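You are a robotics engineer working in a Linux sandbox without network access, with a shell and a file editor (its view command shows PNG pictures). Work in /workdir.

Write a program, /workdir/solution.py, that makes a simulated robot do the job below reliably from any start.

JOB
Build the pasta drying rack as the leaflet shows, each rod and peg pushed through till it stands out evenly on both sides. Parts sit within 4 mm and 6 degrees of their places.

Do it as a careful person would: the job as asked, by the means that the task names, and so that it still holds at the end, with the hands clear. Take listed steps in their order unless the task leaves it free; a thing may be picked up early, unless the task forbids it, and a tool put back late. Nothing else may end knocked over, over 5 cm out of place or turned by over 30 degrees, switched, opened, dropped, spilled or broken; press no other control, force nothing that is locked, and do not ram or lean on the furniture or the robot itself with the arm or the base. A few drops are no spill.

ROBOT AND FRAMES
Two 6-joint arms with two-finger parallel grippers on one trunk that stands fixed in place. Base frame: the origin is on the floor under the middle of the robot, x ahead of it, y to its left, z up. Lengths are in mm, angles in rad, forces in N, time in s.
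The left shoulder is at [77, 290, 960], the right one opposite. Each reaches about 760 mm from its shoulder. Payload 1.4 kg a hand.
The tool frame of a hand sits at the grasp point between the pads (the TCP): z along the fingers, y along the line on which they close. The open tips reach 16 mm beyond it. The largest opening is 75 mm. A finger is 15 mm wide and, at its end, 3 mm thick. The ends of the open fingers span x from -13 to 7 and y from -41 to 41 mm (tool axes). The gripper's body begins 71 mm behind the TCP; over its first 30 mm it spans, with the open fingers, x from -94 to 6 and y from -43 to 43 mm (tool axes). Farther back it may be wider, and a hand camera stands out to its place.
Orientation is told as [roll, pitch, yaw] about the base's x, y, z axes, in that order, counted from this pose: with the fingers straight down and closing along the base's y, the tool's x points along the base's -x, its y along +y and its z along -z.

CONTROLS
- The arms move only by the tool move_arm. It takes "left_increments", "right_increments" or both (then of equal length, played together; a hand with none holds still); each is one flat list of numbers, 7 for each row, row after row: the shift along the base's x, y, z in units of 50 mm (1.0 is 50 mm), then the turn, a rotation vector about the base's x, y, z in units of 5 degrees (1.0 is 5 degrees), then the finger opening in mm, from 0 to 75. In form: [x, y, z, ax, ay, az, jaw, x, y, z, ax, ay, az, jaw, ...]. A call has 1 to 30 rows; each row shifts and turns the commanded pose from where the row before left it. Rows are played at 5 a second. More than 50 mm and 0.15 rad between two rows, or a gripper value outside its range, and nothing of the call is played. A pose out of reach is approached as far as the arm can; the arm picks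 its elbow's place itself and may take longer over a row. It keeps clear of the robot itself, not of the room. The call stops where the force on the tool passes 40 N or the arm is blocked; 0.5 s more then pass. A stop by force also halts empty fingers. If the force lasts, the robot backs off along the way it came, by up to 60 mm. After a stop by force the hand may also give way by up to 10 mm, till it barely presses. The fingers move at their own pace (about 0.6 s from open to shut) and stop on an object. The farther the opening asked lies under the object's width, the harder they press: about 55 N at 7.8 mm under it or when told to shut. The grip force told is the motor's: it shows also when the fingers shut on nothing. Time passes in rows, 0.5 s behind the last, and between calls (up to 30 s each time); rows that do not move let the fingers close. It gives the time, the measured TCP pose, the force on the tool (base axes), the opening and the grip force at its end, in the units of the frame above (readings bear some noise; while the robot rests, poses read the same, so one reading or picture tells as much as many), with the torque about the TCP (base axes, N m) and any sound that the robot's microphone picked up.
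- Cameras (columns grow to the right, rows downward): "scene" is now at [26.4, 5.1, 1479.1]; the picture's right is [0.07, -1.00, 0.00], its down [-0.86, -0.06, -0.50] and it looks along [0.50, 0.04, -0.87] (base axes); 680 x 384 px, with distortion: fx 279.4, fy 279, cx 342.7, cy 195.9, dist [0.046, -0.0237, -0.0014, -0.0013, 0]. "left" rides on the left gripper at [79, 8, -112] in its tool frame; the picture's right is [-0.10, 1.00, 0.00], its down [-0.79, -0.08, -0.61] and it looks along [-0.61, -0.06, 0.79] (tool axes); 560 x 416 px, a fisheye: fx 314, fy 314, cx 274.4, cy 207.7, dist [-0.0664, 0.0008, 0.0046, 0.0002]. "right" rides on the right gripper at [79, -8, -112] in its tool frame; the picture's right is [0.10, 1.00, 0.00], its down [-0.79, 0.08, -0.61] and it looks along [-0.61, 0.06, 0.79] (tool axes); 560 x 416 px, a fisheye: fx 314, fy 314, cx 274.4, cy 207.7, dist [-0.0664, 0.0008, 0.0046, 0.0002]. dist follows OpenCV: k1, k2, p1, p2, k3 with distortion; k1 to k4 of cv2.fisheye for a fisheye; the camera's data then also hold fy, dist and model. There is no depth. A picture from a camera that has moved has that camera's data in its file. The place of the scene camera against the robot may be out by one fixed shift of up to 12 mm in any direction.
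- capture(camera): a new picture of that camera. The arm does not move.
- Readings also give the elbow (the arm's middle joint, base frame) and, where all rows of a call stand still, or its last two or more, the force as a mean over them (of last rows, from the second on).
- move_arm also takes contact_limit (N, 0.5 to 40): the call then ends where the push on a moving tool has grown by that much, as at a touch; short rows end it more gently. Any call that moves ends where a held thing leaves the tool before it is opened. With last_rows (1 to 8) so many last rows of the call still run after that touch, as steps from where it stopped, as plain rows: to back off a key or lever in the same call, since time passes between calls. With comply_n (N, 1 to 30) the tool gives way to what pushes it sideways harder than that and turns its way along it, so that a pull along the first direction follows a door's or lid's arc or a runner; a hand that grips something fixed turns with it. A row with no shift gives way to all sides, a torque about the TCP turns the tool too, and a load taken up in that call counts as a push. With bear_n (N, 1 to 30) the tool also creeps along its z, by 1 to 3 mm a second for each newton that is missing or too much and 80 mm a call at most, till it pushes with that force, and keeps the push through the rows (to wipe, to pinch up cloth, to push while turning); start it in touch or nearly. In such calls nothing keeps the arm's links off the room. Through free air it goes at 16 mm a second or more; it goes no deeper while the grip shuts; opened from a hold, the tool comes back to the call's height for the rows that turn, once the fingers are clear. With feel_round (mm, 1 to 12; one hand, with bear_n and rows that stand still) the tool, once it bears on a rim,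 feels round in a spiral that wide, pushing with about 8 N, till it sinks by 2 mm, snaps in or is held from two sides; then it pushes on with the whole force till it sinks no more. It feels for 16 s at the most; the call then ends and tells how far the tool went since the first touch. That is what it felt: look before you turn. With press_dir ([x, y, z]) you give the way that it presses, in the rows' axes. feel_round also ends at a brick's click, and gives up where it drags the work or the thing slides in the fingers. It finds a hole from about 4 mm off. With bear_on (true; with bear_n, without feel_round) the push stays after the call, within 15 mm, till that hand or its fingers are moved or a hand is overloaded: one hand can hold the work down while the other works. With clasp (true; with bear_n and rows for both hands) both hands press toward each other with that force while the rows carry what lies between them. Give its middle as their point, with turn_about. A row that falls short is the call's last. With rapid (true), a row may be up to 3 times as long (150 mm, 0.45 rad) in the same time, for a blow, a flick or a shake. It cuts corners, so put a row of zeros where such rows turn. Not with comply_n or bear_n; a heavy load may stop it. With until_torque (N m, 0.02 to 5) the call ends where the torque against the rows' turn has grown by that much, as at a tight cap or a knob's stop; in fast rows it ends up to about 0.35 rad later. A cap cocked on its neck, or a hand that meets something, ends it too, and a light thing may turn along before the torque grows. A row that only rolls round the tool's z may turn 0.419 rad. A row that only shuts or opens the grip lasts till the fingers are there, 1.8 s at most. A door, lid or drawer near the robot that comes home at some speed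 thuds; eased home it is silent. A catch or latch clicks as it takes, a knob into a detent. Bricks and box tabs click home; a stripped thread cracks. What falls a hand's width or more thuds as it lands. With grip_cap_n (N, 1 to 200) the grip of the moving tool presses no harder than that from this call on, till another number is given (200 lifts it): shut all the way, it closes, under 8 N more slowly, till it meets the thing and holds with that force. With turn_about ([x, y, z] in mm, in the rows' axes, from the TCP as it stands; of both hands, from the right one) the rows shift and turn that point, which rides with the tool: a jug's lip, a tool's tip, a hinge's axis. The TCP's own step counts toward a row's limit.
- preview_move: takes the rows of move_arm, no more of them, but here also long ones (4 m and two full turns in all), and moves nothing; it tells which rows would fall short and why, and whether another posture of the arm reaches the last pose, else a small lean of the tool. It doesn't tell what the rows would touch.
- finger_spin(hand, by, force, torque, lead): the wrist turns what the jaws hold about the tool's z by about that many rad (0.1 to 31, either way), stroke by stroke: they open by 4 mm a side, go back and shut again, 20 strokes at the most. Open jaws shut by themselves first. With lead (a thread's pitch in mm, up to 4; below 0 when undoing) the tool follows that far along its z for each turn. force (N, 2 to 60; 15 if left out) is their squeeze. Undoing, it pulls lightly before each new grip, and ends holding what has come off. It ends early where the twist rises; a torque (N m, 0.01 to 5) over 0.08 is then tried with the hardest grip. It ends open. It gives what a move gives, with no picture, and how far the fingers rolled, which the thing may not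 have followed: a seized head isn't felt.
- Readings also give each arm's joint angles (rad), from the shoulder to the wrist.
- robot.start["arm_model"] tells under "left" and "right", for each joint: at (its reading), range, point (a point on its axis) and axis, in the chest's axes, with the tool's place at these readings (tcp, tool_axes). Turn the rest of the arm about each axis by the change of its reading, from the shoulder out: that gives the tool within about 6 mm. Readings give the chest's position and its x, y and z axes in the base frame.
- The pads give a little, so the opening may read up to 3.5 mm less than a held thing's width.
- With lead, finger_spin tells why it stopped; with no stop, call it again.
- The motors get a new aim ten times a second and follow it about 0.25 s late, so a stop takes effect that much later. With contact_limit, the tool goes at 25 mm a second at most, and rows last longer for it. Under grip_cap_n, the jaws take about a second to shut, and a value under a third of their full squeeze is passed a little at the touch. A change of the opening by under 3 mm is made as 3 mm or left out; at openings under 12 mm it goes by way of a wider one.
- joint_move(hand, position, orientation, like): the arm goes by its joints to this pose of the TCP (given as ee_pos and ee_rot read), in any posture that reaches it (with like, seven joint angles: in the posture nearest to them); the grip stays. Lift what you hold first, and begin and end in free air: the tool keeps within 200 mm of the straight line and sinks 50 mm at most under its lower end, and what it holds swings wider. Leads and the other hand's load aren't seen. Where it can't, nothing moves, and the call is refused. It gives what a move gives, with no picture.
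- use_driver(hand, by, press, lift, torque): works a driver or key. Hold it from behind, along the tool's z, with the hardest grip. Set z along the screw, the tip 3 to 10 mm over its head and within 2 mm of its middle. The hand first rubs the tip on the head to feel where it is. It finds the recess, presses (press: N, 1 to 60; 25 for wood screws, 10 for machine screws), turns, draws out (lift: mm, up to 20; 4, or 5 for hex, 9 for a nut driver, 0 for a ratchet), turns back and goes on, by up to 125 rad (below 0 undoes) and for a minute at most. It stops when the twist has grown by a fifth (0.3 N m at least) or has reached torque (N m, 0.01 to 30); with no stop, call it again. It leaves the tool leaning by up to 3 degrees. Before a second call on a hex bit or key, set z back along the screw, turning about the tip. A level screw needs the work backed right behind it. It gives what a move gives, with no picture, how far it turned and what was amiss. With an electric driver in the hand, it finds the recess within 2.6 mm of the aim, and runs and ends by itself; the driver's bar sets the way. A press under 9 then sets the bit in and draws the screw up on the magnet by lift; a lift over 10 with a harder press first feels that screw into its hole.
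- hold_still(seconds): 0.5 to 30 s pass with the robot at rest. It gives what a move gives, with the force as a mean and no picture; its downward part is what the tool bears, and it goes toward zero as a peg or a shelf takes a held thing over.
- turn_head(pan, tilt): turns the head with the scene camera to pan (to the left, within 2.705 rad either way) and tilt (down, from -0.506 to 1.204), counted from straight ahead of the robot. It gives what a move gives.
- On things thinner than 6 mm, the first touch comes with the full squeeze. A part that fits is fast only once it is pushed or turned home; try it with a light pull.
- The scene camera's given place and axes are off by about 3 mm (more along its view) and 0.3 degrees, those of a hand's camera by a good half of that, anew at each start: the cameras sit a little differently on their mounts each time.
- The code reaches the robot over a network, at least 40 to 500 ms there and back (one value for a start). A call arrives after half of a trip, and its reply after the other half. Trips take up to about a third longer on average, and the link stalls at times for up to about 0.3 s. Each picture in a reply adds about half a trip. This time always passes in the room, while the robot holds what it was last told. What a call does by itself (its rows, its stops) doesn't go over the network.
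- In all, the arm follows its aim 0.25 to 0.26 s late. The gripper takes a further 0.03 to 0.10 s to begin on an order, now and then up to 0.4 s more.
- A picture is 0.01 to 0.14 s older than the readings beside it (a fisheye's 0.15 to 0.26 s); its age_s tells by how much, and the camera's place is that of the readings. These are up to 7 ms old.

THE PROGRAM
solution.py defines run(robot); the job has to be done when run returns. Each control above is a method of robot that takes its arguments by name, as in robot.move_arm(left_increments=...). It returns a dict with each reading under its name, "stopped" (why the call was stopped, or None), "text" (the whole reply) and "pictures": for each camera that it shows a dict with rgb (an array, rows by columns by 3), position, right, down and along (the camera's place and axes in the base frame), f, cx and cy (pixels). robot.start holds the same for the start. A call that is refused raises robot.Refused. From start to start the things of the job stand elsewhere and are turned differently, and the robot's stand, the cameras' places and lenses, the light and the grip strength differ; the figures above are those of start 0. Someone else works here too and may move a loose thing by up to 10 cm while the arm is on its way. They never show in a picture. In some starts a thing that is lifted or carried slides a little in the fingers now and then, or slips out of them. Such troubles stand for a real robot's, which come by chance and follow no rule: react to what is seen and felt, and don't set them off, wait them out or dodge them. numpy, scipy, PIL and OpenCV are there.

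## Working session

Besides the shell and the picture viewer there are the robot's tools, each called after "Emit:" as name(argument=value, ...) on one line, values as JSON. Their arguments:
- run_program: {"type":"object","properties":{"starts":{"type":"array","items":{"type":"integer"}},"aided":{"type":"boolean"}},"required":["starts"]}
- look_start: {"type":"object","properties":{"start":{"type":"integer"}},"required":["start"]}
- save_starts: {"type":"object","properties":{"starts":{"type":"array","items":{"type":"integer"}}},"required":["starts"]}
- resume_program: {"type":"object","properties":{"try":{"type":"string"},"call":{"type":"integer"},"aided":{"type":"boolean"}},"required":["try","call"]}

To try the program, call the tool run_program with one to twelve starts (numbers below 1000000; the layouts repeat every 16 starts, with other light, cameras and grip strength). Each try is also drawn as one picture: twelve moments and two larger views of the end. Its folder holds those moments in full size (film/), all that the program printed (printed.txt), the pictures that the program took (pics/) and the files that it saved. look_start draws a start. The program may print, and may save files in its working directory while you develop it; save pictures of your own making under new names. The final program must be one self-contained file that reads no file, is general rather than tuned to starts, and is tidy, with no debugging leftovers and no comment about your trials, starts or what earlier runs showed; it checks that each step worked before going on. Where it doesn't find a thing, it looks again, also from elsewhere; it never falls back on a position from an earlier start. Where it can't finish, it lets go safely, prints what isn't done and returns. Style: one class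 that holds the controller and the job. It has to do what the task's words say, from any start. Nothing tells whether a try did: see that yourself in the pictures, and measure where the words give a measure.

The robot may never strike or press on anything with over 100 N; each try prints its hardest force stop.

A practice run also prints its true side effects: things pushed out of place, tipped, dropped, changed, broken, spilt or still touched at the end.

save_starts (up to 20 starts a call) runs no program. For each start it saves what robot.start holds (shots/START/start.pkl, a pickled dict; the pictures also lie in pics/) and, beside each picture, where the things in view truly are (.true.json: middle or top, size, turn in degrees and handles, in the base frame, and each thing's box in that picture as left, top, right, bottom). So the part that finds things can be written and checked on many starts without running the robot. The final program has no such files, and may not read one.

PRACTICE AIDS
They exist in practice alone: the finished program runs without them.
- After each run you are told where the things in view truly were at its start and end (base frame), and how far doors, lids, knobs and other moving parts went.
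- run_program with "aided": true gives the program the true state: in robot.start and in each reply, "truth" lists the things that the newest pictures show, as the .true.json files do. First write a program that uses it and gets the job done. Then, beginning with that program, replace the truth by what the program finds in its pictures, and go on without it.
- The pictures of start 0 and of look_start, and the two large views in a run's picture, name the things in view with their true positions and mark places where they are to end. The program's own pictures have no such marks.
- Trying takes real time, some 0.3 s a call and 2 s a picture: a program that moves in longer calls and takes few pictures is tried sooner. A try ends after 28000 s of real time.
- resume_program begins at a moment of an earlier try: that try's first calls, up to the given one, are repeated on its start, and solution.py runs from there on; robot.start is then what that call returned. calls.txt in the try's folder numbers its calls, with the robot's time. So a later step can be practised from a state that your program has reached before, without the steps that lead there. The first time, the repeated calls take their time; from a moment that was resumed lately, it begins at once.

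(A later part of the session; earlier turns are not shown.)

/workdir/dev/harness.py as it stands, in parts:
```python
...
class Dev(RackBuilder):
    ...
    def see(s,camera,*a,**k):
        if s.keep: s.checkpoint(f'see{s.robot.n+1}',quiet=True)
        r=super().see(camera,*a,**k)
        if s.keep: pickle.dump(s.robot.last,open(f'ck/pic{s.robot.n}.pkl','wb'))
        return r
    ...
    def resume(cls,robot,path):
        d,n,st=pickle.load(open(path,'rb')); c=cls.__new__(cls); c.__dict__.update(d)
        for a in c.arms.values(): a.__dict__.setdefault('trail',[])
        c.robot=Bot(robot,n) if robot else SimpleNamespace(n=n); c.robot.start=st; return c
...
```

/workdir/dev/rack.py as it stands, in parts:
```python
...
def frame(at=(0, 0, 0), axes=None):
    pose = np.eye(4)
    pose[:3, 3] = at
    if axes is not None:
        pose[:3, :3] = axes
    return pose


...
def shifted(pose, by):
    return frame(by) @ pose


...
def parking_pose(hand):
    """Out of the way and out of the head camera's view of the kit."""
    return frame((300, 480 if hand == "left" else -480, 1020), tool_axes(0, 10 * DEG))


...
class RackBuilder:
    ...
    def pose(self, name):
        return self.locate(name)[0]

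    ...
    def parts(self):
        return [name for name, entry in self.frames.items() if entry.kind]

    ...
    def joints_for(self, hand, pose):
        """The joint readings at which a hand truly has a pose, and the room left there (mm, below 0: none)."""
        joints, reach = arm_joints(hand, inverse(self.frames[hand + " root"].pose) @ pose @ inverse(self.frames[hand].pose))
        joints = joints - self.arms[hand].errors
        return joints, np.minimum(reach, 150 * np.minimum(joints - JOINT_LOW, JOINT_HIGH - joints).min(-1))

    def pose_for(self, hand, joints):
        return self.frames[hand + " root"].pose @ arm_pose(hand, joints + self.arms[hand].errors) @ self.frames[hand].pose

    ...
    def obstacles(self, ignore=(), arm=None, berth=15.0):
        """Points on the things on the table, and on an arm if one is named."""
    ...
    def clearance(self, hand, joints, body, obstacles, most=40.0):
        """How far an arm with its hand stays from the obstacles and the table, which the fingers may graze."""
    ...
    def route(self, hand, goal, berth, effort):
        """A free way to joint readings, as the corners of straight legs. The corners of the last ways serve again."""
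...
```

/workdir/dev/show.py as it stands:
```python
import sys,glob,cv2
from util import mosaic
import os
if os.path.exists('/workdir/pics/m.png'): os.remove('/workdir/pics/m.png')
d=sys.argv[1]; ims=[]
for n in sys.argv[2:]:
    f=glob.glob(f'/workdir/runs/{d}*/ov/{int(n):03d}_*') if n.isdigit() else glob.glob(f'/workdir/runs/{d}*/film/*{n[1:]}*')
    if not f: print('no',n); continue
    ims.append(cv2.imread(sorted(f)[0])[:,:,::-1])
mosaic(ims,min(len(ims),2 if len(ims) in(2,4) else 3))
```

View /workdir/pics/m.png

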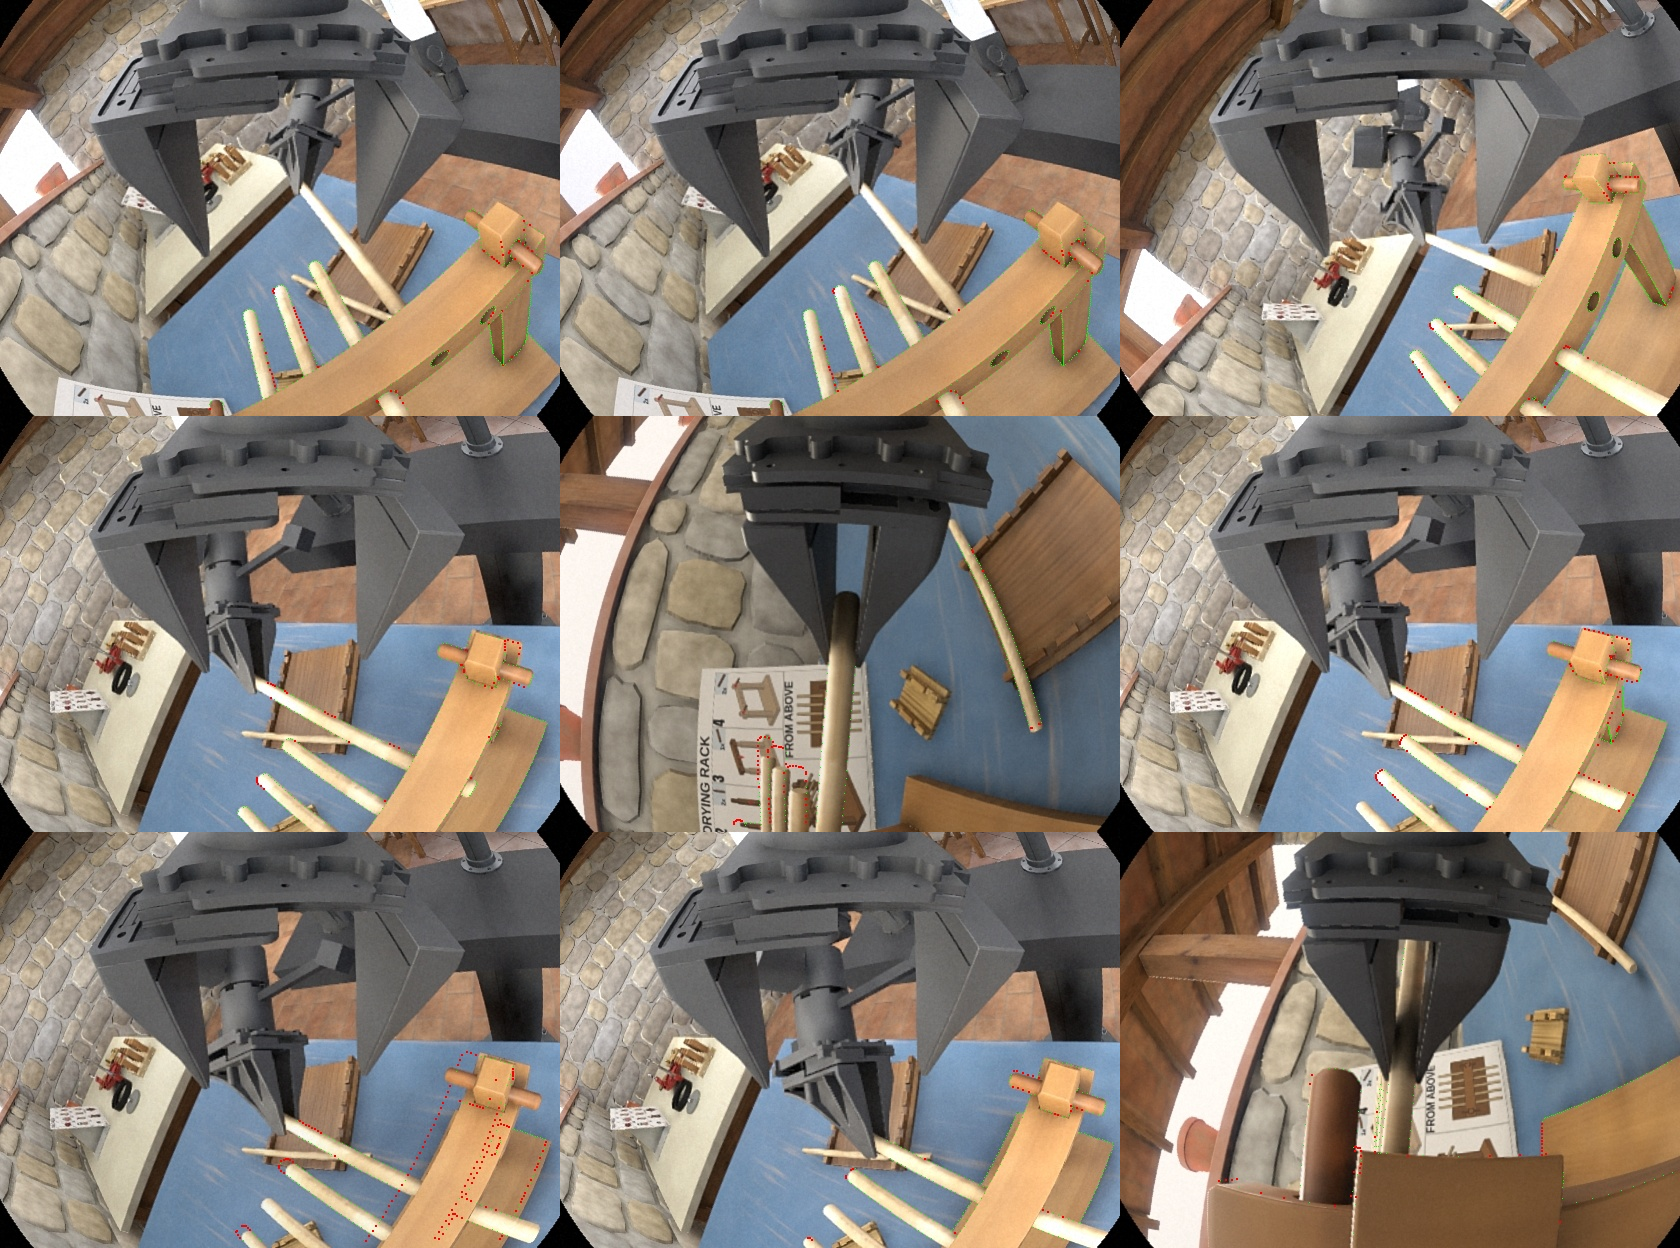

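```bash
cd /workdir/dev; export OMP_NUM_THREADS=1 OPENBLAS_NUM_THREADS=1; cat refit.py; cat > t47.py <<'E'
"""base trajectory over a run: t47.py RUN"""
from harness import *
import glob,re
for run in sys.argv[1:]:
    fs=sorted(glob.glob(f'/workdir/runs/{run}/ck/see*.pkl'),key=lambda f:int(re.findall(r'see(\d+)',f)[0]))
    p0=None;last=None;out=[]
    for f in fs:
        n=int(re.findall(r'see(\d+)',f)[0]); c=Dev.resume(None,f)
        if 'base' not in c.parts() or n<20: continue
        p=c.pose('base'); v=np.r_[p[:2,3],np.degrees(np.arctan2(p[1,0],p[0,0]))]
        if p0 is None: p0=last=v
        if np.abs((v-last)*(1,1,2)).max()>3.5: out.append(f'{n}:{(v-p0).round(0).astype(int)}'); last=v
    print(run,' '.join(out))
E
python t47.py 036_start55 036_start58 036_start59 036_start60 035_start48 035_start51 035_start56 033_start54 033_start57
```

```text
"""python refit.py RUN N [wanted,..] [zoom cx cy half]: redo a see offline"""
from harness import *
import sys
def load(run,n):
    d=glob.glob(f'/workdir/runs/{run}*')[0]
    c=Dev.resume(None,f'{d}/ck/see{n}.pkl'); r=pickle.load(open(f'{d}/ck/pic{n}.pkl','rb'))
    cam=list(r['pictures'])[0]; c.picture=r['pictures'][cam]; c.keep=False
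    return c,cam,r
if __name__=='__main__':
    os.chdir('/tmp')
    c,cam,r=load(sys.argv[1],int(sys.argv[2])); W=sys.argv[3].split(',') if len(sys.argv)>3 else []
    pic=c.picture; e=c.expected_edges(cam,pic,c.parts()); z=4
    a=overlay(c,cam,pic,z,(e,np.ones(len(e.pixels),bool),None))
    before={n:c.pose(n) for n in W}
    print(c.see(cam,W,fresh=False),{k:np.round(v,2) for k,v in c.fits.items() if v.length>20})
    for n in W: print(n,offset(inverse(before[n])@c.pose(n))*(1,1,1,57,57,57))
    c.fit_picture(cam,pic,c.parts()); b=overlay(c,cam,pic,z)
    u,v=project(pic,carry(inverse(c.pose(cam+' camera')),c.pose(W[0])[:3,3])); u,v=(559-u)*z,(415-v)*z; H=int(sys.argv[4])*z if len(sys.argv)>4 else 90*z
    u,v=int(np.clip(u,H,560*z-H)),int(np.clip(v,H,416*z-H))
    mosaic([x[v-H:v+H,u-H:u+H] for x in (a,b)],2)Traceback (most recent call last):
  File "/workdir/dev/t47.py", line 4, in <module>
    for run in sys.argv[1:]:
               ^^^
NameError: name 'sys' is not defined. Did you forget to import 'sys'?
```

```bash
cd /workdir; grep -n "DONE\|Trouble" runs/036_start55/log.txt | cut -c1-120; sed -n 88,215p runs/036_start55/log.txt | cut -c1-200 | grep -v " see "
```

```text
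29:[77] DONE upright 0 t=168 real=99
52:[131] DONE upright 1 t=258 real=166
77:[175] DONE beam t=344 real=228
171:[313] DONE peg 0 t=600 real=392
212:[377] DONE peg 1 t=740 real=476
239:[424] DONE rod 0 t=832 real=544
273:[471] DONE rod 2 t=923 real=610
318:[542] DONE rod 3 t=1068 real=714
331:Trouble: the rod 4 cannot be seen in the expected place.
342:Trouble: the rod 4 cannot be seen in the expected place.
464:[707] DONE rod 4 t=1414 real=1007
496:[754] DONE rod 1 t=1497 real=1073
503:[756] DONE peg 0 t=1497 real=1077
513:[761] DONE peg 1 t=1510 real=1083
519:[763] DONE rod 0 t=1510 real=1086
526:[769] DONE rod 2 t=1526 real=1095
531:[771] DONE rod 3 t=1526 real=1097
539:[775] DONE rod 4 t=1535 real=1104
547:[779] DONE rod 1 t=1539 real=1109
[202] tip peg 0 [ 0.41 11.37  1.03] [ 3.67  0.   -3.13] [0.26 0.82 0.58]
[203] inspect peg 0 [] [ 0.79 37.    6.73]
[204] inspect peg 0 [] [  0.89 143.2   12.94]
[204] tip peg 0 [ 0.31 12.71  0.63] [ 5.36 -0.04 -3.59] [0.25 0.61 0.37]
[213] grasp peg 0 25 [ 2.47 -1.87 -1.16]
[214] grasp peg 0 0 [-1.18  1.27 -0.4 ]
[215] closed peg 0 8.7
[215] tip peg 0 [ 1.49 11.55  0.35] [ 2.68 -0.02 -0.08] [1.18 2.25 3.31]
[218] sight ['peg 0', 'upright 0'] [] [0.18 1.36 0.42]
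[220] sight ['peg 0', 'upright 0'] [] [0.18 1.26 0.42]
[222] sight ['peg 0', 'upright 0'] [] [0.17 1.13 0.42]
[222] tip peg 0 [ 0.07 13.6   0.01] [ 3.46 -0.06  0.6 ] [0.17 1.13 0.42]
[226] slide peg 0 0.5833333333333313 [48.83 53.53] [ 9.29 11.54] False
[227] tip peg 0 [ 0.26 22.86 -0.05] [ 0.76 -0.07 -1.44] [0.25 0.28 0.52]
[227] drive 16.199813447369902 0.0 23.14231437524969
[230] slide peg 0 -1.7499999999999996 [64.88 87.34] [-13.45  13.83] False
[230] tip peg 0 [ 0.38 24.19 -0.06] [ 0.86 -0.3  -2.46] [0.24 0.44 0.55]
[230] drive 11.571157187624845 4.859750649515851 21.808069061871077
[232] slide peg 0 2.916666666666668 [27.96 37.57] [0.76 8.7 ] False
[233] slide peg 0 -1.1666666666666665 [ 95.73 106.55] [-5.89  3.34] False
[233] tip peg 0 [-0.12 24.1   0.38] [ 1.61 -0.07 -1.  ] [0.25 0.63 0.44]
[235] slide peg 0 -2.333333333333333 [23.8 39.1] [ 0.31 10.03] False
[236] tip peg 0 [ 0.22 26.1   0.21] [ 0.9   0.15 -1.54] [0.25 0.3  0.57]
[236] drive 10.952451575321726 0.0 19.898377950605674
[238] slide peg 0 -3.499999999999999 [11.69 33.67] [-3.78  6.07] True
[239] tip peg 0 [-0.07 24.58 -0.25] [ 0.17 -0.02 -1.74] [0.24 0.2  0.62]
[239] drive 9.949188975302837 6.262148462698764 21.41877027151081
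[242] tip peg 0 [-0.16 24.33  0.78] [ 1.92  0.18 -1.13] [0.25 0.2  0.44]
[245] tip peg 0 [-0.07 25.07  0.47] [ 2.36  0.14 -1.61] [0.23 0.2  0.56]
[245] drive 10.834123609345477 0.0 20.932884987768126
[247] slide peg 0 4.083333333333334 [ 6.87 24.18] [-7.25 11.41] True
[248] slide peg 0 -1.1666666666666665 [ 86.23 102.08] [ 7.11 13.23] False
[248] tip peg 0 [-0.3  25.86  0.73] [ 3.    0.5  -0.86] [0.19 0.42 0.43]
[250] tip peg 0 [-0.31 25.86  0.72] [ 3.01 -0.04 -0.85] [0.19 0.42 0.43]
[251] inspect peg 0 [] [ 0.77 89.63 16.89]
[252] slide peg 0 -0.5833333333333333 [72.61 87.53] [ 4.41 10.05] False
[252] inspect peg 0 [] [  0.69 177.11 -13.13]
[255] inspect peg 0 [] [ 0.96 73.81  3.27]
[257] inspect peg 0 [] [  0.72 124.6   23.23]
[257] tip peg 0 [-0.14 25.66  0.81] [ 3.37 -0.05 -1.15] [0.2  0.29 0.37]
[264] grasp peg 0 25 [-0.57 -0.63 -0.45]
[265] grasp peg 0 0 [ 0.65  1.35 -0.39]
[266] closed peg 0 8.7
[266] tip peg 0 [ 0.33 25.06  0.96] [ 4.09 -0.04  0.38] [1.17 2.26 3.26]
[269] sight ['peg 0', 'upright 0'] [] [0.23 0.24 0.48]
[269] tip peg 0 [ 0.14 23.08  0.5 ] [3.4  0.1  0.46] [0.23 0.24 0.48]
[274] slide peg 0 -8.166666666666666 [54.18 71.59] [-16.7   11.71] True
[274] tip peg 0 [ 0.21 22.01 -0.22] [ 0.51 -0.12 -0.1 ] [0.27 0.23 0.49]
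[274] drive 11.457891128047752 0.0 23.986065628003587
[277] tip peg 0 [-0.48 22.22  0.24] [ 1.45  0.06 -0.09] [0.33 0.29 0.43]
[279] tip peg 0 [-0.48 22.22  0.24] [ 1.45 -0.01 -0.09] [0.33 0.29 0.43]
[280] inspect peg 0 [] [ 0.71 11.66  3.42]
[281] inspect peg 0 [] [  0.58 171.18  -1.13]
[285] slide peg 0 12.833333333333334 [ 4.56 65.59] [-13.74  16.21] True
[285] inspect peg 0 [] [ 0.94 77.44 16.58]
[287] inspect peg 0 [] [  0.8  103.98  24.15]
[287] tip peg 0 [ 0.71 33.89  0.4 ] [ 0.59  0.01 -2.69] [0.25 0.38 0.34]
[295] grasp peg 0 25 [ 1.99 -1.66 -1.2 ]
[296] grasp peg 0 0 [0.04 2.45 0.06]
[297] grasp peg 0 0 [-1.02 -0.23  0.62]
[298] closed peg 0 8.7
[298] tip peg 0 [-1.59 33.67  0.45] [ 0.75 -0.    0.11] [1.2  2.27 3.3 ]
[302] sight ['peg 0', 'upright 0'] [] [0.3  0.37 0.46]
[302] tip peg 0 [ 0.35 34.47 -0.11] [ 0.9  -0.05 -0.37] [0.3  0.37 0.46]
[306] tip peg 0 [-0.01 42.87 -0.51] [-0.4   0.14 -0.27] [0.21 0.24 0.44]
[306] drive 0.0 0.0 3.131021353170844
[309] tip peg 0 [-0.82 46.76 -0.53] [-0.57 -0.15  0.34] [0.17 0.21 0.41]
[309] drive 0.0 2.191714947219591 -0.7637698438834875
[309] tip peg 0 [-0.82 46.76 -0.53] [-0.57 -0.15  0.34] [0.17 0.21 0.41]
[311] tip peg 0 [-0.82 46.76 -0.53] [-0.57 -0.    0.34] [0.17 0.21 0.41]
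[312] inspect peg 0 [] [ 0.74 56.82  3.75]
[313] inspect peg 0 [] [  0.99 172.68  21.76]
[313] tip peg 0 [-0.7  46.88 -0.99] [-1.12 -0.   -0.09] [0.3  0.31 1.07]
[313] DONE peg 0 t=600 real=392
[313] tip peg 1 [ 295.28 -115.3  -206.77] [  0.11   0.01 -23.24] [2.15 3.49 3.02]
[322] grasp peg 1 25 [ 0.52 -0.93 -2.68]
[323] grasp peg 1 0 [1.38 0.26 1.07]
[324] closed peg 1 8.7
[330] sight ['peg 1', 'upright 1'] [] [0.45 0.48 0.29]
[333] tip peg 1 [-0.42 -4.5   1.52] [-0.08  0.14  0.  ] [0.35 0.37 0.23]
[336] tip peg 1 [ 0.07  1.58 -0.26] [-0.15 -0.36 -0.11] [0.3  0.37 0.22]
[339] tip peg 1 [ 0.08 12.55 -0.51] [-0.2  -0.21 -0.02] [0.31 0.47 0.38]
[341] tip peg 1 [ 0.08 12.51  0.58] [ 4.8   0.   -0.03] [0.31 0.47 0.38]
[342] inspect peg 1 [] [  0.75 124.81   5.33]
[343] inspect peg 1 [] [  0.91 119.09   5.84]
[343] tip peg 1 [ 0.18 12.4   0.37] [ 5.24 -0.02  0.5 ] [0.25 0.64 0.3 ]
[351] grasp peg 1 25 [ 0.27 -2.16 -1.76]
[352] grasp peg 1 0 [0.96 1.05 0.89]
[353] closed peg 1 8.7
[353] tip peg 1 [-0.63 12.71  0.3 ] [ 4.73  0.01 -0.15] [1.21 2.28 3.3 ]
[356] sight ['peg 1', 'upright 1'] [] [0.27 1.77 0.41]
[358] sight ['peg 1', 'upright 1'] [] [0.27 1.11 0.41]
[360] sight ['peg 1', 'upright 1'] [] [0.27 1.05 0.41]
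[360] tip peg 1 [-0.09 13.61  0.34] [ 5.04 -0.1  -0.21] [0.27 1.05 0.41]
[365] tip peg 1 [-0.03 29.24  0.04] [ 0.22 -0.25  0.27] [0.41 0.99 0.52]
[365] drive 16.19547552647183 0.0 16.757608133872985
[368] tip peg 1 [ 0.21 45.4   0.16] [ 0.46 -0.23 -0.45] [0.43 0.71 0.7 ]
[368] drive 0.0 0.3934928251808074 0.5951378816920965
[368] tip peg 1 [ 0.21 45.4   0.16] [ 0.46 -0.23 -0.45] [0.43 0.71 0.7 ]
[370] tip peg 1 [ 0.21 45.4   0.16] [ 0.46  0.   -0.45] [0.43 0.71 0.7 ]
[371] inspect peg 1 [] [ 0.89 53.51 10.5 ]
[372] inspect peg 1 [] [ 0.88 54.2  -0.05]
[375] slide peg 1 -1.7499999999999996 [55.8  50.15] [-4.74 14.28] False
[375] inspect peg 1 [] [  0.58 126.07 -23.62]
[377] inspect peg 1 [] [  0.83 106.93  21.44]
[377] tip peg 1 [ 0.2  45.59 -0.69] [ 0.    0.   -0.29] [0.98 0.62 0.59]
[377] DONE peg 1 t=740 real=476
[377] tip rod 0 [-247.96 -180.38 -184.33] [-0.08  0.02 25.15] [1.69 1.7  1.18]
[384] grasp rod 0 25 [ 1.47 -2.84 -1.18]
```

```bash
cd /workdir/dev; export OMP_NUM_THREADS=1 OPENBLAS_NUM_THREADS=1; sed -i 's/^import glob,re/import glob,re,sys/' t47.py; python t47.py 036_start55 036_start58 036_start59 036_start60 035_start48 035_start51 035_start56 033_start54 033_start57; python show.py 036_start55 229 230 238 239 247 273 274 277 285
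```

```text
036_start55 623:[4 0 1] 629:[6 4 1] 633:[10 11  1] 635:[ 9 15  1] 660:[13 17  1] 723:[14 21  1]
036_start58 285:[3 4 0]
036_start59 202:[ 27 -13   7]
036_start60 
035_start48 
035_start51 
035_start56 
033_start54 
033_start57 482:[4 4 1] 586:[7 7 3]
```

View /workdir/pics/m.png

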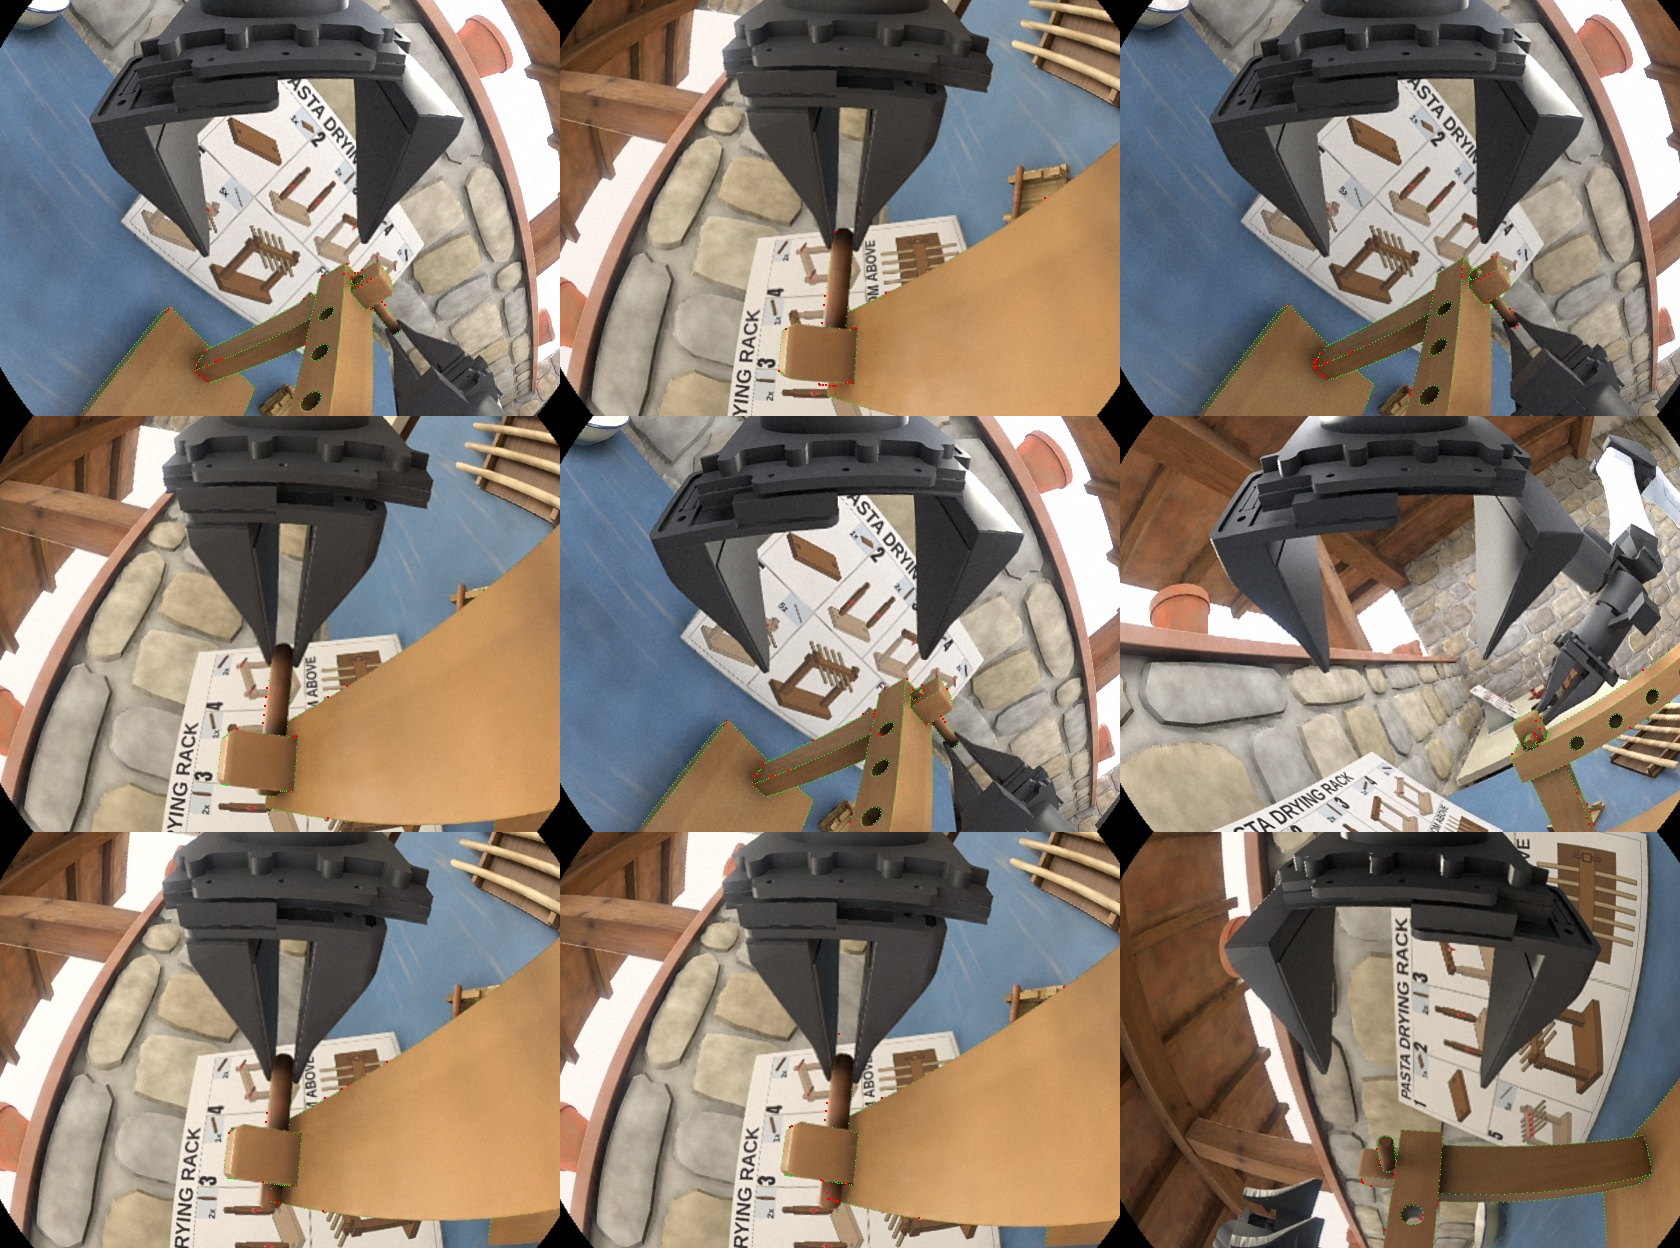

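```bash
cd /workdir/dev; export OMP_NUM_THREADS=1 OPENBLAS_NUM_THREADS=1; cat t46.py; sed -n 48,80p ../runs/036_start59/log.txt | cut -c1-220; sed -n 130,146p ../runs/036_start59/calls.txt | cut -c1-400; grep -n -B6 -A6 "no free way" ../runs/036_start58/log.txt ../runs/035_start56/log.txt | cut -c1-220
```

```text
"""replay planning from a done-checkpoint: prints routes"""
from harness import *
import sys
c=Dev.resume(None,glob.glob(f'/workdir/runs/{sys.argv[1]}*/ck/{sys.argv[2]}.pkl')[0]); c.keep=False
for h in HANDS:
    a=c.arms[h]; body=c.body(h,a.gap)
    print(h,a.joints,c.pose(h)[:3,3],c.pose(h)[:3,2],a.gap,c.clearance(h,a.joints,body,c.obstacles()),c.clearance(h,a.joints,body,c.obstacles([],OTHER[h],15)))
route=c.route
def r(h,goal,berth,effort):
    L=route(h,goal,berth,effort); body=c.body(h,c.arms[h].gap,c.load(h)); ob=c.obstacles([c.arms[h].holds])
    print('route',h,berth,effort,c.pose_for(h,goal)[:3,3].round(),L and [(c.pose_for(h,j)[:3,3].round(),round(c.clearance(h,j,body,ob))) for j in L])
    if L: print('   min',[round(min(c.clearance(h,a+(b-a)*s,body,ob) for s in np.linspace(0,1,30))) for a,b in zip(L,L[1:])])
    return L
c.route=r
def follow(h,path,learn=0): c.arms[h].joints=np.array(path[-1]); print('  move',h,len(path))
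c.follow=follow; c.set_jaw=lambda *a:print('  jaw',a)
def see(*a,**k): raise SystemExit('see')
c.see=see
slot=c.next_slot(); c.choose(slot); c.fill(slot,2)
[128] tip upright 1 [  0.34   0.64 -10.9 ] [-0.04  0.02 -0.11] [0.21 0.31 0.31]
[131] tip upright 1 [  0.03   0.24 -19.57] [0.04 0.06 0.1 ] [0.19 0.22 0.29]
[131] drive -4.0 0.0 0.4346576834145992
[131] tip upright 1 [  0.03   0.24 -19.57] [0.04 0.06 0.1 ] [0.19 0.22 0.29]
[133] tip upright 1 [  0.03   0.24 -19.57] [0.04 0.06 0.1 ] [0.19 0.22 0.29]
[134] inspect upright 1 [] [  0.98 899.17   0.  ]
[135] inspect upright 1 [] [  0.93 634.12   0.  ]
[135] tip upright 1 [ -0.14   0.14 -19.83] [-0.3  -0.04  0.38] [0.19 0.28 0.33]
[135] DONE upright 1 t=271 real=178
[135] tip beam [  47.59  189.21 -245.41] [  48.19  205.65 -245.29] [ 0.2   0.02 -4.21] [2.28 0.62 2.33] [0.98 0.37 0.34]
Trouble: no free way for the right hand.
[140] tip beam [ -48.19 -205.65 -245.29] [ -47.59 -189.21 -245.41] [-0.2  -0.02 -4.21] [0.98 0.37 0.34] [2.28 0.62 2.33]
[143] see left bae:0.18/505 bem:0.95/871 up0:0.36/363
[146] see left bae:0.21/474 bem:0.93/954 up0:0.42/436
[146] grasp beam 25 [ 2.09 -2.28 -0.45]
[147] grasp beam 0 [-1.12  0.43 -0.68]
[148] closed beam 39.7
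[156] see right bem:0.94/908 up0:0.69/283
[156] sight ['beam', 'upright 0'] [] [0.97 2.2  0.53]
[158] see right bae:0.44/62 bem:0.87/770 up0:0.43/633
[158] sight ['beam', 'upright 0'] ['upright 0'] [0.94 2.12 0.47]
[160] see right bae:0.11/463 bem:0.95/668 up0:0.35/728
[160] sight ['beam', 'upright 0'] ['upright 0'] [0.93 2.11 0.46]
[163] see right bem:0.93/817 up1:0.35/634
[163] sight ['beam', 'upright 1'] ['upright 1'] [2.07 2.6  0.97]
[165] see right bem:0.91/935 up0:0.33/187 up1:0.33/546
[165] sight ['beam', 'upright 1'] ['upright 1'] [2.06 2.58 0.94]
[167] see right bae:0.17/326 bem:0.92/1057 up0:0.40/590 up1:0.30/402
[167] sight ['beam', 'upright 1'] ['upright 1'] [2.06 2.57 0.87]
Trouble: the upright 1 cannot be seen in the expected place.
[167] tip beam [ 7.54 -3.12 30.28] [ 7.61  1.72 27.88] [ 1.19 -0.63 -1.23] [0.95 2.12 0.55] [2.06 2.57 0.87]
[169] see right bae:0.98/450 bem:0.45/190 up0:0.75/532 up1:0.93/902
[171] tip beam [ 4.91 -6.74 29.64] [ 5.06 -0.58 24.2 ] [ 1.26 -1.41 -1.56] [3.71 2.58 0.82] [2.45 2.75 0.98]
130 266.6 s capture
131 266.9 s capture
132 268.8 s move_arm
133 270.8 s move_arm
134 270.9 s capture
135 271.4 s capture
136 280.9 s move_arm
137 286.4 s move_arm
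138 288.4 s move_arm
139 295.9 s move_arm
140 301.3 s move_arm
141 308.8 s move_arm
142 309.6 s move_arm
143 309.7 s capture
144 313.6 s move_arm
145 316.1 s move_arm
146 316.2 s capture
../runs/036_start58/log.txt-171-[314] hints [(np.float64(0.95), array([ 640., -336.])), (np.float64(0.88), array([865., -99.])), (np.float64(0.8), array([364., 177.])), (np.float64(0.7), array([ 864., -130.])), (np.float
../runs/036_start58/log.txt-172-[316] spots peg 0 [np.float64(0.13)]
../runs/036_start58/log.txt-173-[316] spots peg 1 [np.float64(0.64)]
../runs/036_start58/log.txt-174-[319] spots peg 0 [np.float64(0.04)]
../runs/036_start58/log.txt-175-[319] spots peg 1 [np.float64(0.78)]
../runs/036_start58/log.txt-176-[321] tip peg 1 [ -71.41  308.65 -222.42] [ -0.13   0.45 -64.26] [1.21 1.96 3.08]
../runs/036_start58/log.txt:177:Trouble: no free way for the right hand.
../runs/036_start58/log.txt-178-[322] tip peg 1 [ 134.46 -256.25 -222.01] [  0.13  -0.45 -64.26] [1.5  1.96 4.62]
../runs/036_start58/log.txt-179-[327] grasp peg 1 25 [ 0.61  0.72 -0.62]
../runs/036_start58/log.txt-180-[328] grasp peg 1 0 [-0.42 -0.14 -0.49]
../runs/036_start58/log.txt-181-[329] closed peg 1 8.7
../runs/036_start58/log.txt-182-[336] sight ['peg 1', 'upright 0'] [] [0.28 0.28 0.44]
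../runs/036_start58/log.txt-183-[339] tip peg 1 [ 1.46 -2.27  0.22] [-0.04  0.03 -0.14] [0.15 0.18 0.39]
--
../runs/035_start56/log.txt-44-[117] tip upright 0 [ -0.25  -0.07 -19.52] [-0.26  0.08 -0.21] [0.18 0.22 0.25]
../runs/035_start56/log.txt-45-[118] inspect upright 0 [] [  0.96 864.46   0.  ]
../runs/035_start56/log.txt-46-[119] inspect upright 0 [] [  0.86 628.67   0.  ]
../runs/035_start56/log.txt-47-[119] tip upright 0 [ -0.19  -0.06 -19.67] [-0.22 -0.13 -0.25] [0.19 0.24 0.27]
../runs/035_start56/log.txt-48-[119] DONE upright 0 t=299 real=181
../runs/035_start56/log.txt-49-[119] tip beam [ -37.76  163.35 -245.53] [ -34.8   127.06 -245.76] [ 0.19 -0.04  9.32] [1.77 0.39 1.73] [0.67 0.22 0.35]
../runs/035_start56/log.txt:50:Trouble: no free way for the right hand.
../runs/035_start56/log.txt-51-[124] tip beam [ -37.76  163.35 -245.53] [ -34.8   127.06 -245.76] [ 0.19 -0.04  9.32] [1.77 0.39 1.73] [0.67 0.22 0.35]
../runs/035_start56/log.txt-52-[131] grasp beam 25 [-0.46  1.45 -1.13]
../runs/035_start56/log.txt-53-[132] grasp beam 0 [2.   0.55 0.28]
../runs/035_start56/log.txt-54-[133] closed beam 39.6
../runs/035_start56/log.txt-55-[139] sight ['beam', 'upright 0'] [] [0.34 0.67 0.43]
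../runs/035_start56/log.txt-56-[141] sight ['beam', 'upright 0'] [] [0.29 0.58 0.35]
```

```bash
cd /workdir/dev; cat sim.py
```

```text
"""offline stand-in: planning only.  python sim.py SEED layouts..."""
from util import *
import sys, traceback
class Refused(Exception): pass
FOOT=[(736,135,790,-300),(712,165,724,-255),(640,150,700,-270),(655,390,709,-21),(778,174,745,-240),(670,240,652,-171),(850,150,745,-255),(724,210,760,-225),(784,60,760,-345),(808,270,760,-165),(760,210,799,-225),(739,255,730,-180),(715,75,700,-345),(790,180,850,-240),(661,210,730,-210),(775,390,754,-15)]
class Sim(RackBuilder):
    def __init__(s,i,seed,verbose=False):
        st=pickle.load(open(f'/workdir/shots/{i}/start.pkl','rb'))
        robot=SimpleNamespace(start=st,Refused=Refused,capture=lambda camera:st)
        super().__init__(robot); s.log=[]; s.verbose=verbose
        s.rng=np.random.default_rng(1000*seed+i); s.random=np.random.default_rng(seed)
        v,V=np.linalg.eigh(s.cov); d=V@(np.sqrt(np.maximum(v,0))*s.rng.normal(size=len(v))); d[:6]=0
        s.apply(s.snapshot(),d)
        s.add_frame('scene camera',None,camera_pose(st['pictures']['scene']),np.zeros(6))
        a=np.array(FOOT[i],float); line=np.polyfit(a[1::2],a[::2],1); y,z=np.meshgrid(a[1::2].mean()+np.arange(-300,301,15),np.arange(0,281,15)); s.leaflet=np.stack([np.polyval(line,y)+.15*z,y,TABLE_Z+z],-1).reshape(-1,3)
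        seed_truth(s,true_things(i)); s.w={h:0 for h in HANDS}
        s.cov*=0.05; s.n=0; s.t0=time.time()
    def say(s,*w):
        s.log.append(' '.join(map(str,w)))
        if s.verbose: print('%4.0f'%(time.time()-s.t0),*w)
    def note(s,*w):
        if w[0]=='done': s.say('done',w[1]); s.cov*=0.2
    def follow(s,hand,path,learn=0.,**o):
        s.arms[hand].joints=np.array(path[-1]); s.n+=1
    def set_jaw(s,hand,jaw,squeeze=200):
        a=s.arms[hand]; a.jaw,a.squeeze=float(np.clip(jaw,0,75)),squeeze; a.gap=a.jaw if jaw>0 else s.w[hand]-1.5
    def grasp(s,hand,name,grip):
        s.w[hand]=grip.width; s.say('grasp',hand,name,grip.width,grip.pose[:3,3].round(),grip.pose[:3,2].round(2))
        super().grasp(hand,name,grip)
        e=s.frames[name]; d=s.rng.normal(size=6)*(1.5,0,1.5,0,1.5*DEG,0); e.pose=nudge(d)@e.pose
    def see(s,camera,wanted=(),fresh=True):
        s.fits={n:Match(1,300,20) for n in s.parts()}; s.cov*=0.5; return []
    def doubt(s,*a): return np.full(6,0.1)
    def survey(s):
        s.park(*HANDS)
        if s.missing(): raise SystemExit('survey '+str(s.missing()))
    def lay_down(s,hand):
        s.say('LAY',s.arms[hand].holds); super().lay_down(hand)
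    def hand_over(s,name,*a):
        s.say('HANDOVER',name[:2]); super().hand_over(name,*a)
    def let_go(s,hand,slot):
        if slot.kind not in ROUND and s.misses(slot)[1].max()<5:
            s.frames[slot.part].pose=inverse(s.pose(hand))@s.aim(slot,0)
        super().let_go(hand,slot)
    def rate_views(s,hand,pair,point,keep,dist):
        v=super().rate_views(hand,pair,point,keep,dist)
        if dist[0]>300: s.say('FARVIEW',hand,pair[0],len(v))
        return v
    def recover(s,slot,t):
        s.say('TROUBLE',slot.kind,slot.x,t); super().recover(slot,t)
    upto=10
    def go(s):
        import io,contextlib
        try:
            with contextlib.redirect_stdout(sys.stdout if s.verbose else io.StringIO()):
                s.slots=s.slots[:s.upto]; s.park(*HANDS); s.work_off(FIRST_SLACK)
                for slot in s.slots: slot.done=slot.kind not in ROUND
                s.work_off(LAST_SLACK); s.leave()
            return 'ok'
        except Trouble as e: return 'FAIL %s'%e
        except SystemExit as e: return 'FAIL %s'%e
if __name__=='__main__':
    seed=int(sys.argv[1]); L=[int(a) for a in sys.argv[2:] if a[0]!='-'] or range(16); Sim.upto=3 if '-3' in sys.argv else 10
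    for i in L:
        t=time.time(); c=Sim(i,seed,'-v' in sys.argv); r=c.go()
        b=c.pose('base')
        print(f'L{i} s{seed} base {b[:2,3].round()} yaw {np.arctan2(b[1,0],b[0,0])/DEG:.0f} {r} {time.time()-t:.0f}s',' | '.join(l for l in c.log if l.startswith(('TROUBLE','LAY','HANDOVER','FAR')))[:900],flush=True)
def loadst(i=0):
    c=Sim.__new__(Sim); c.__dict__.update(pickle.load(open('/tmp/st.pkl','rb'))); st=pickle.load(open(f'/workdir/shots/{i}/start.pkl','rb'))
    c.robot=SimpleNamespace(start=st,Refused=Refused,capture=lambda camera:st); return c
```

```bash
cd /workdir/dev; export OMP_NUM_THREADS=1 OPENBLAS_NUM_THREADS=1; cat > t48.py <<'E'
from harness import *
import sys
for run,ck in (('036_start59','done1'),('035_start56','done1')):
    c=Dev.resume(None,glob.glob(f'/workdir/runs/{run}*/ck/{ck}.pkl')[0]); c.keep=False
    h='right'; a=c.arms[h]; c.arms['left'].joints=c.joints_for('left',parking_pose('left'))[0]
    print(run,a.joints,c.pose(h)[:3,3],c.pose(h)[:3,2],c.pose(h)[:3,1],a.gap,[c.pose(s.part)[:3,3] for s in c.slots[:2]])
    ob=c.obstacles()
    for gap in (a.gap,60,75,0):
        body=c.body(h,gap); print(' gap',gap)
        for up in (0,30,60,100,140,200):
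            row=[]
            for out in (0,15,30,45,70):
                p=shifted(c.pose(h),up*EZ)@frame(-out*EZ); j,room=c.joints_for(h,p)
                row.append('%4.0f/%4.0f/%4.0f'%(room,c.clearance(h,j,body,ob),c.clearance(h,j,body,ob[len(PLATFORM):])))
            print('  ',up,' | '.join(row))
        g=a.gap; a.gap=gap; t=time.time(); L=c.route(h,c.joints_for(h,parking_pose(h))[0],15,2); a.gap=g
        print('  route',L and [c.pose_for(h,j)[:3,3].round() for j in L],time.time()-t)
E
python t48.py
```

```text
036_start59 [ 1.14  0.52  2.16 -0.66 -1.02  0.48] [373.88  57.9  880.78] [ 0.97  0.06 -0.22] [-0.05  1.    0.03] 42.6 [array([630.58,  67.09, 865.3 ]), array([407.42,  54.22, 865.38])]
 gap 42.6
   0   78/   4/   4 |   73/  12/  12 |   68/   7/  25 |   64/  -7/  39 |   56/ -15/  40
   30   78/   4/   4 |   73/   1/  13 |   69/ -10/  26 |   64/ -12/  39 |   56/ -15/  40
   60   78/   4/   4 |   73/   2/  16 |   69/ -10/  31 |   64/ -16/  40 |   56/ -12/  40
   100   78/   6/   6 |   73/  12/  19 |   69/   2/  34 |   64/   3/  40 |   56/   7/  40
   140   78/  20/  20 |   74/  28/  28 |   69/  34/  40 |   64/  40/  40 |   56/  40/  40
   200   79/  40/  40 |   74/  40/  40 |   69/  40/  40 |   65/  40/  40 |   57/  40/  40
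  route None 3.478283643722534
 gap 60
   0   78/  13/  13 |   73/  14/  14 |   68/   7/  25 |   64/  -7/  39 |   56/ -15/  40
   30   78/  10/  13 |   73/   1/  13 |   69/ -10/  26 |   64/ -12/  39 |   56/ -15/  40
   60   78/  11/  13 |   73/   2/  16 |   69/ -10/  31 |   64/ -16/  40 |   56/ -12/  40
   100   78/  13/  13 |   73/  12/  20 |   69/   2/  34 |   64/   3/  40 |   56/   7/  40
   140   78/  20/  20 |   74/  28/  28 |   69/  34/  40 |   64/  40/  40 |   56/  40/  40
   200   79/  40/  40 |   74/  40/  40 |   69/  40/  40 |   65/  40/  40 |   57/  40/  40
  route [array([374.,  58., 881.]), array([ 440.,  -21., 1155.]), array([ 300., -480., 1020.])] 1.3316459655761719
 gap 75
   0   78/  20/  20 |   73/  19/  20 |   68/   7/  25 |   64/  -7/  39 |   56/ -15/  40
   30   78/  10/  20 |   73/   1/  20 |   69/ -10/  26 |   64/ -12/  39 |   56/ -15/  40
   60   78/  11/  20 |   73/   2/  20 |   69/ -10/  31 |   64/ -16/  40 |   56/ -12/  40
   100   78/  20/  20 |   73/  12/  21 |   69/   2/  34 |   64/   3/  40 |   56/   7/  40
   140   78/  20/  20 |   74/  28/  28 |   69/  34/  40 |   64/  40/  40 |   56/  40/  40
   200   79/  40/  40 |   74/  40/  40 |   69/  40/  40 |   65/  40/  40 |   57/  40/  40
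  route [array([374.,  58., 881.]), array([ 440.,  -21., 1155.]), array([ 300., -480., 1020.])] 1.0299386978149414
 gap 0
   0   78/  -1/  -1 |   73/  12/  12 |   68/   7/  25 |   64/  -7/  39 |   56/ -15/  40
   30   78/  -1/  -1 |   73/   1/  13 |   69/ -10/  26 |   64/ -12/  39 |   56/ -15/  40
   60   78/   1/   1 |   73/   2/  16 |   69/ -10/  31 |   64/ -16/  40 |   56/ -12/  40
   100   78/   5/   5 |   73/  12/  19 |   69/   2/  34 |   64/   3/  40 |   56/   7/  40
   140   78/  20/  20 |   74/  28/  28 |   69/  34/  40 |   64/  40/  40 |   56/  40/  40
   200   79/  40/  40 |   74/  40/  40 |   69/  40/  40 |   65/  40/  40 |   57/  40/  40
  route [array([374.,  58., 881.]), array([354.,  57., 885.]), array([ 462., -368.,  949.]), array([ 300., -480., 1020.])] 1.7890820503234863
035_start56 [ 0.88  0.32  2.43 -0.64 -0.95  0.43] [403.33 -81.44 883.9 ] [ 0.95 -0.14 -0.28] [0.15 0.99 0.02] 42.5 [array([ 659.26, -121.32,  863.89]), array([437.28, -89.37, 864.11])]
 gap 42.5
   0   87/   7/   7 |   82/  14/  14 |   77/  12/  27 |   72/   1/  39 |   63/ -16/  40
   30   87/   7/   7 |   82/  13/  13 |   77/  13/  26 |   72/   1/  40 |   63/ -14/  40
   60   88/   7/   7 |   82/  18/  18 |   77/  19/  33 |   72/   7/  40 |   63/ -10/  40
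   100   88/   7/   7 |   83/  21/  21 |   77/  32/  36 |   72/  22/  40 |   63/  21/  40
   140   88/  22/  22 |   83/  32/  32 |   78/  40/  40 |   72/  40/  40 |   63/  40/  40
   200   88/  40/  40 |   83/  40/  40 |   78/  40/  40 |   73/  40/  40 |   64/  40/  40
  route [array([403., -81., 884.]), array([384., -79., 889.]), array([ 370., -223.,  893.]), array([ 300., -480., 1020.])] 1.1997880935668945
 gap 60
   0   87/  16/  16 |   82/  16/  16 |   77/  12/  27 |   72/   1/  39 |   63/ -16/  40
   30   87/  16/  16 |   82/  16/  16 |   77/  13/  26 |   72/   1/  40 |   63/ -14/  40
   60   88/  16/  16 |   82/  18/  18 |   77/  19/  33 |   72/   7/  40 |   63/ -10/  40
   100   88/  16/  16 |   83/  21/  21 |   77/  32/  36 |   72/  22/  40 |   63/  21/  40
   140   88/  22/  22 |   83/  32/  32 |   78/  40/  40 |   72/  40/  40 |   63/  40/  40
   200   88/  40/  40 |   83/  40/  40 |   78/  40/  40 |   73/  40/  40 |   64/  40/  40
  route [array([403., -81., 884.]), array([384., -79., 889.]), array([384., -79., 944.]), array([ 473., -120., 1078.]), array([ 300., -480., 1020.])] 1.5035302639007568
 gap 75
   0   87/  23/  23 |   82/  23/  23 |   77/  12/  27 |   72/   1/  39 |   63/ -16/  40
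   30   87/  23/  23 |   82/  21/  23 |   77/  13/  27 |   72/   1/  40 |   63/ -14/  40
   60   88/  23/  23 |   82/  23/  23 |   77/  19/  33 |   72/   7/  40 |   63/ -10/  40
   100   88/  23/  23 |   83/  24/  24 |   77/  32/  36 |   72/  22/  40 |   63/  21/  40
   140   88/  23/  23 |   83/  32/  32 |   78/  40/  40 |   72/  40/  40 |   63/  40/  40
   200   88/  40/  40 |   83/  40/  40 |   78/  40/  40 |   73/  40/  40 |   64/  40/  40
  route [array([403., -81., 884.]), array([ 473., -120., 1078.]), array([ 300., -480., 1020.])] 0.6685786247253418
 gap 0
   0   87/  -0/  -0 |   82/  14/  14 |   77/  12/  27 |   72/   1/  39 |   63/ -16/  40
   30   87/   0/   0 |   82/  13/  13 |   77/  13/  26 |   72/   1/  40 |   63/ -14/  40
   60   88/   4/   4 |   82/  18/  18 |   77/  19/  33 |   72/   7/  40 |   63/ -10/  40
   100   88/   6/   6 |   83/  21/  21 |   77/  32/  36 |   72/  22/  40 |   63/  21/  40
   140   88/  22/  22 |   83/  32/  32 |   78/  40/  40 |   72/  40/  40 |   63/  40/  40
   200   88/  40/  40 |   83/  40/  40 |   78/  40/  40 |   73/  40/  40 |   64/  40/  40
  route [array([403., -81., 884.]), array([384., -79., 889.]), array([ 399., -192.,  917.]), array([ 300., -480., 1020.])] 1.6734113693237305
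```

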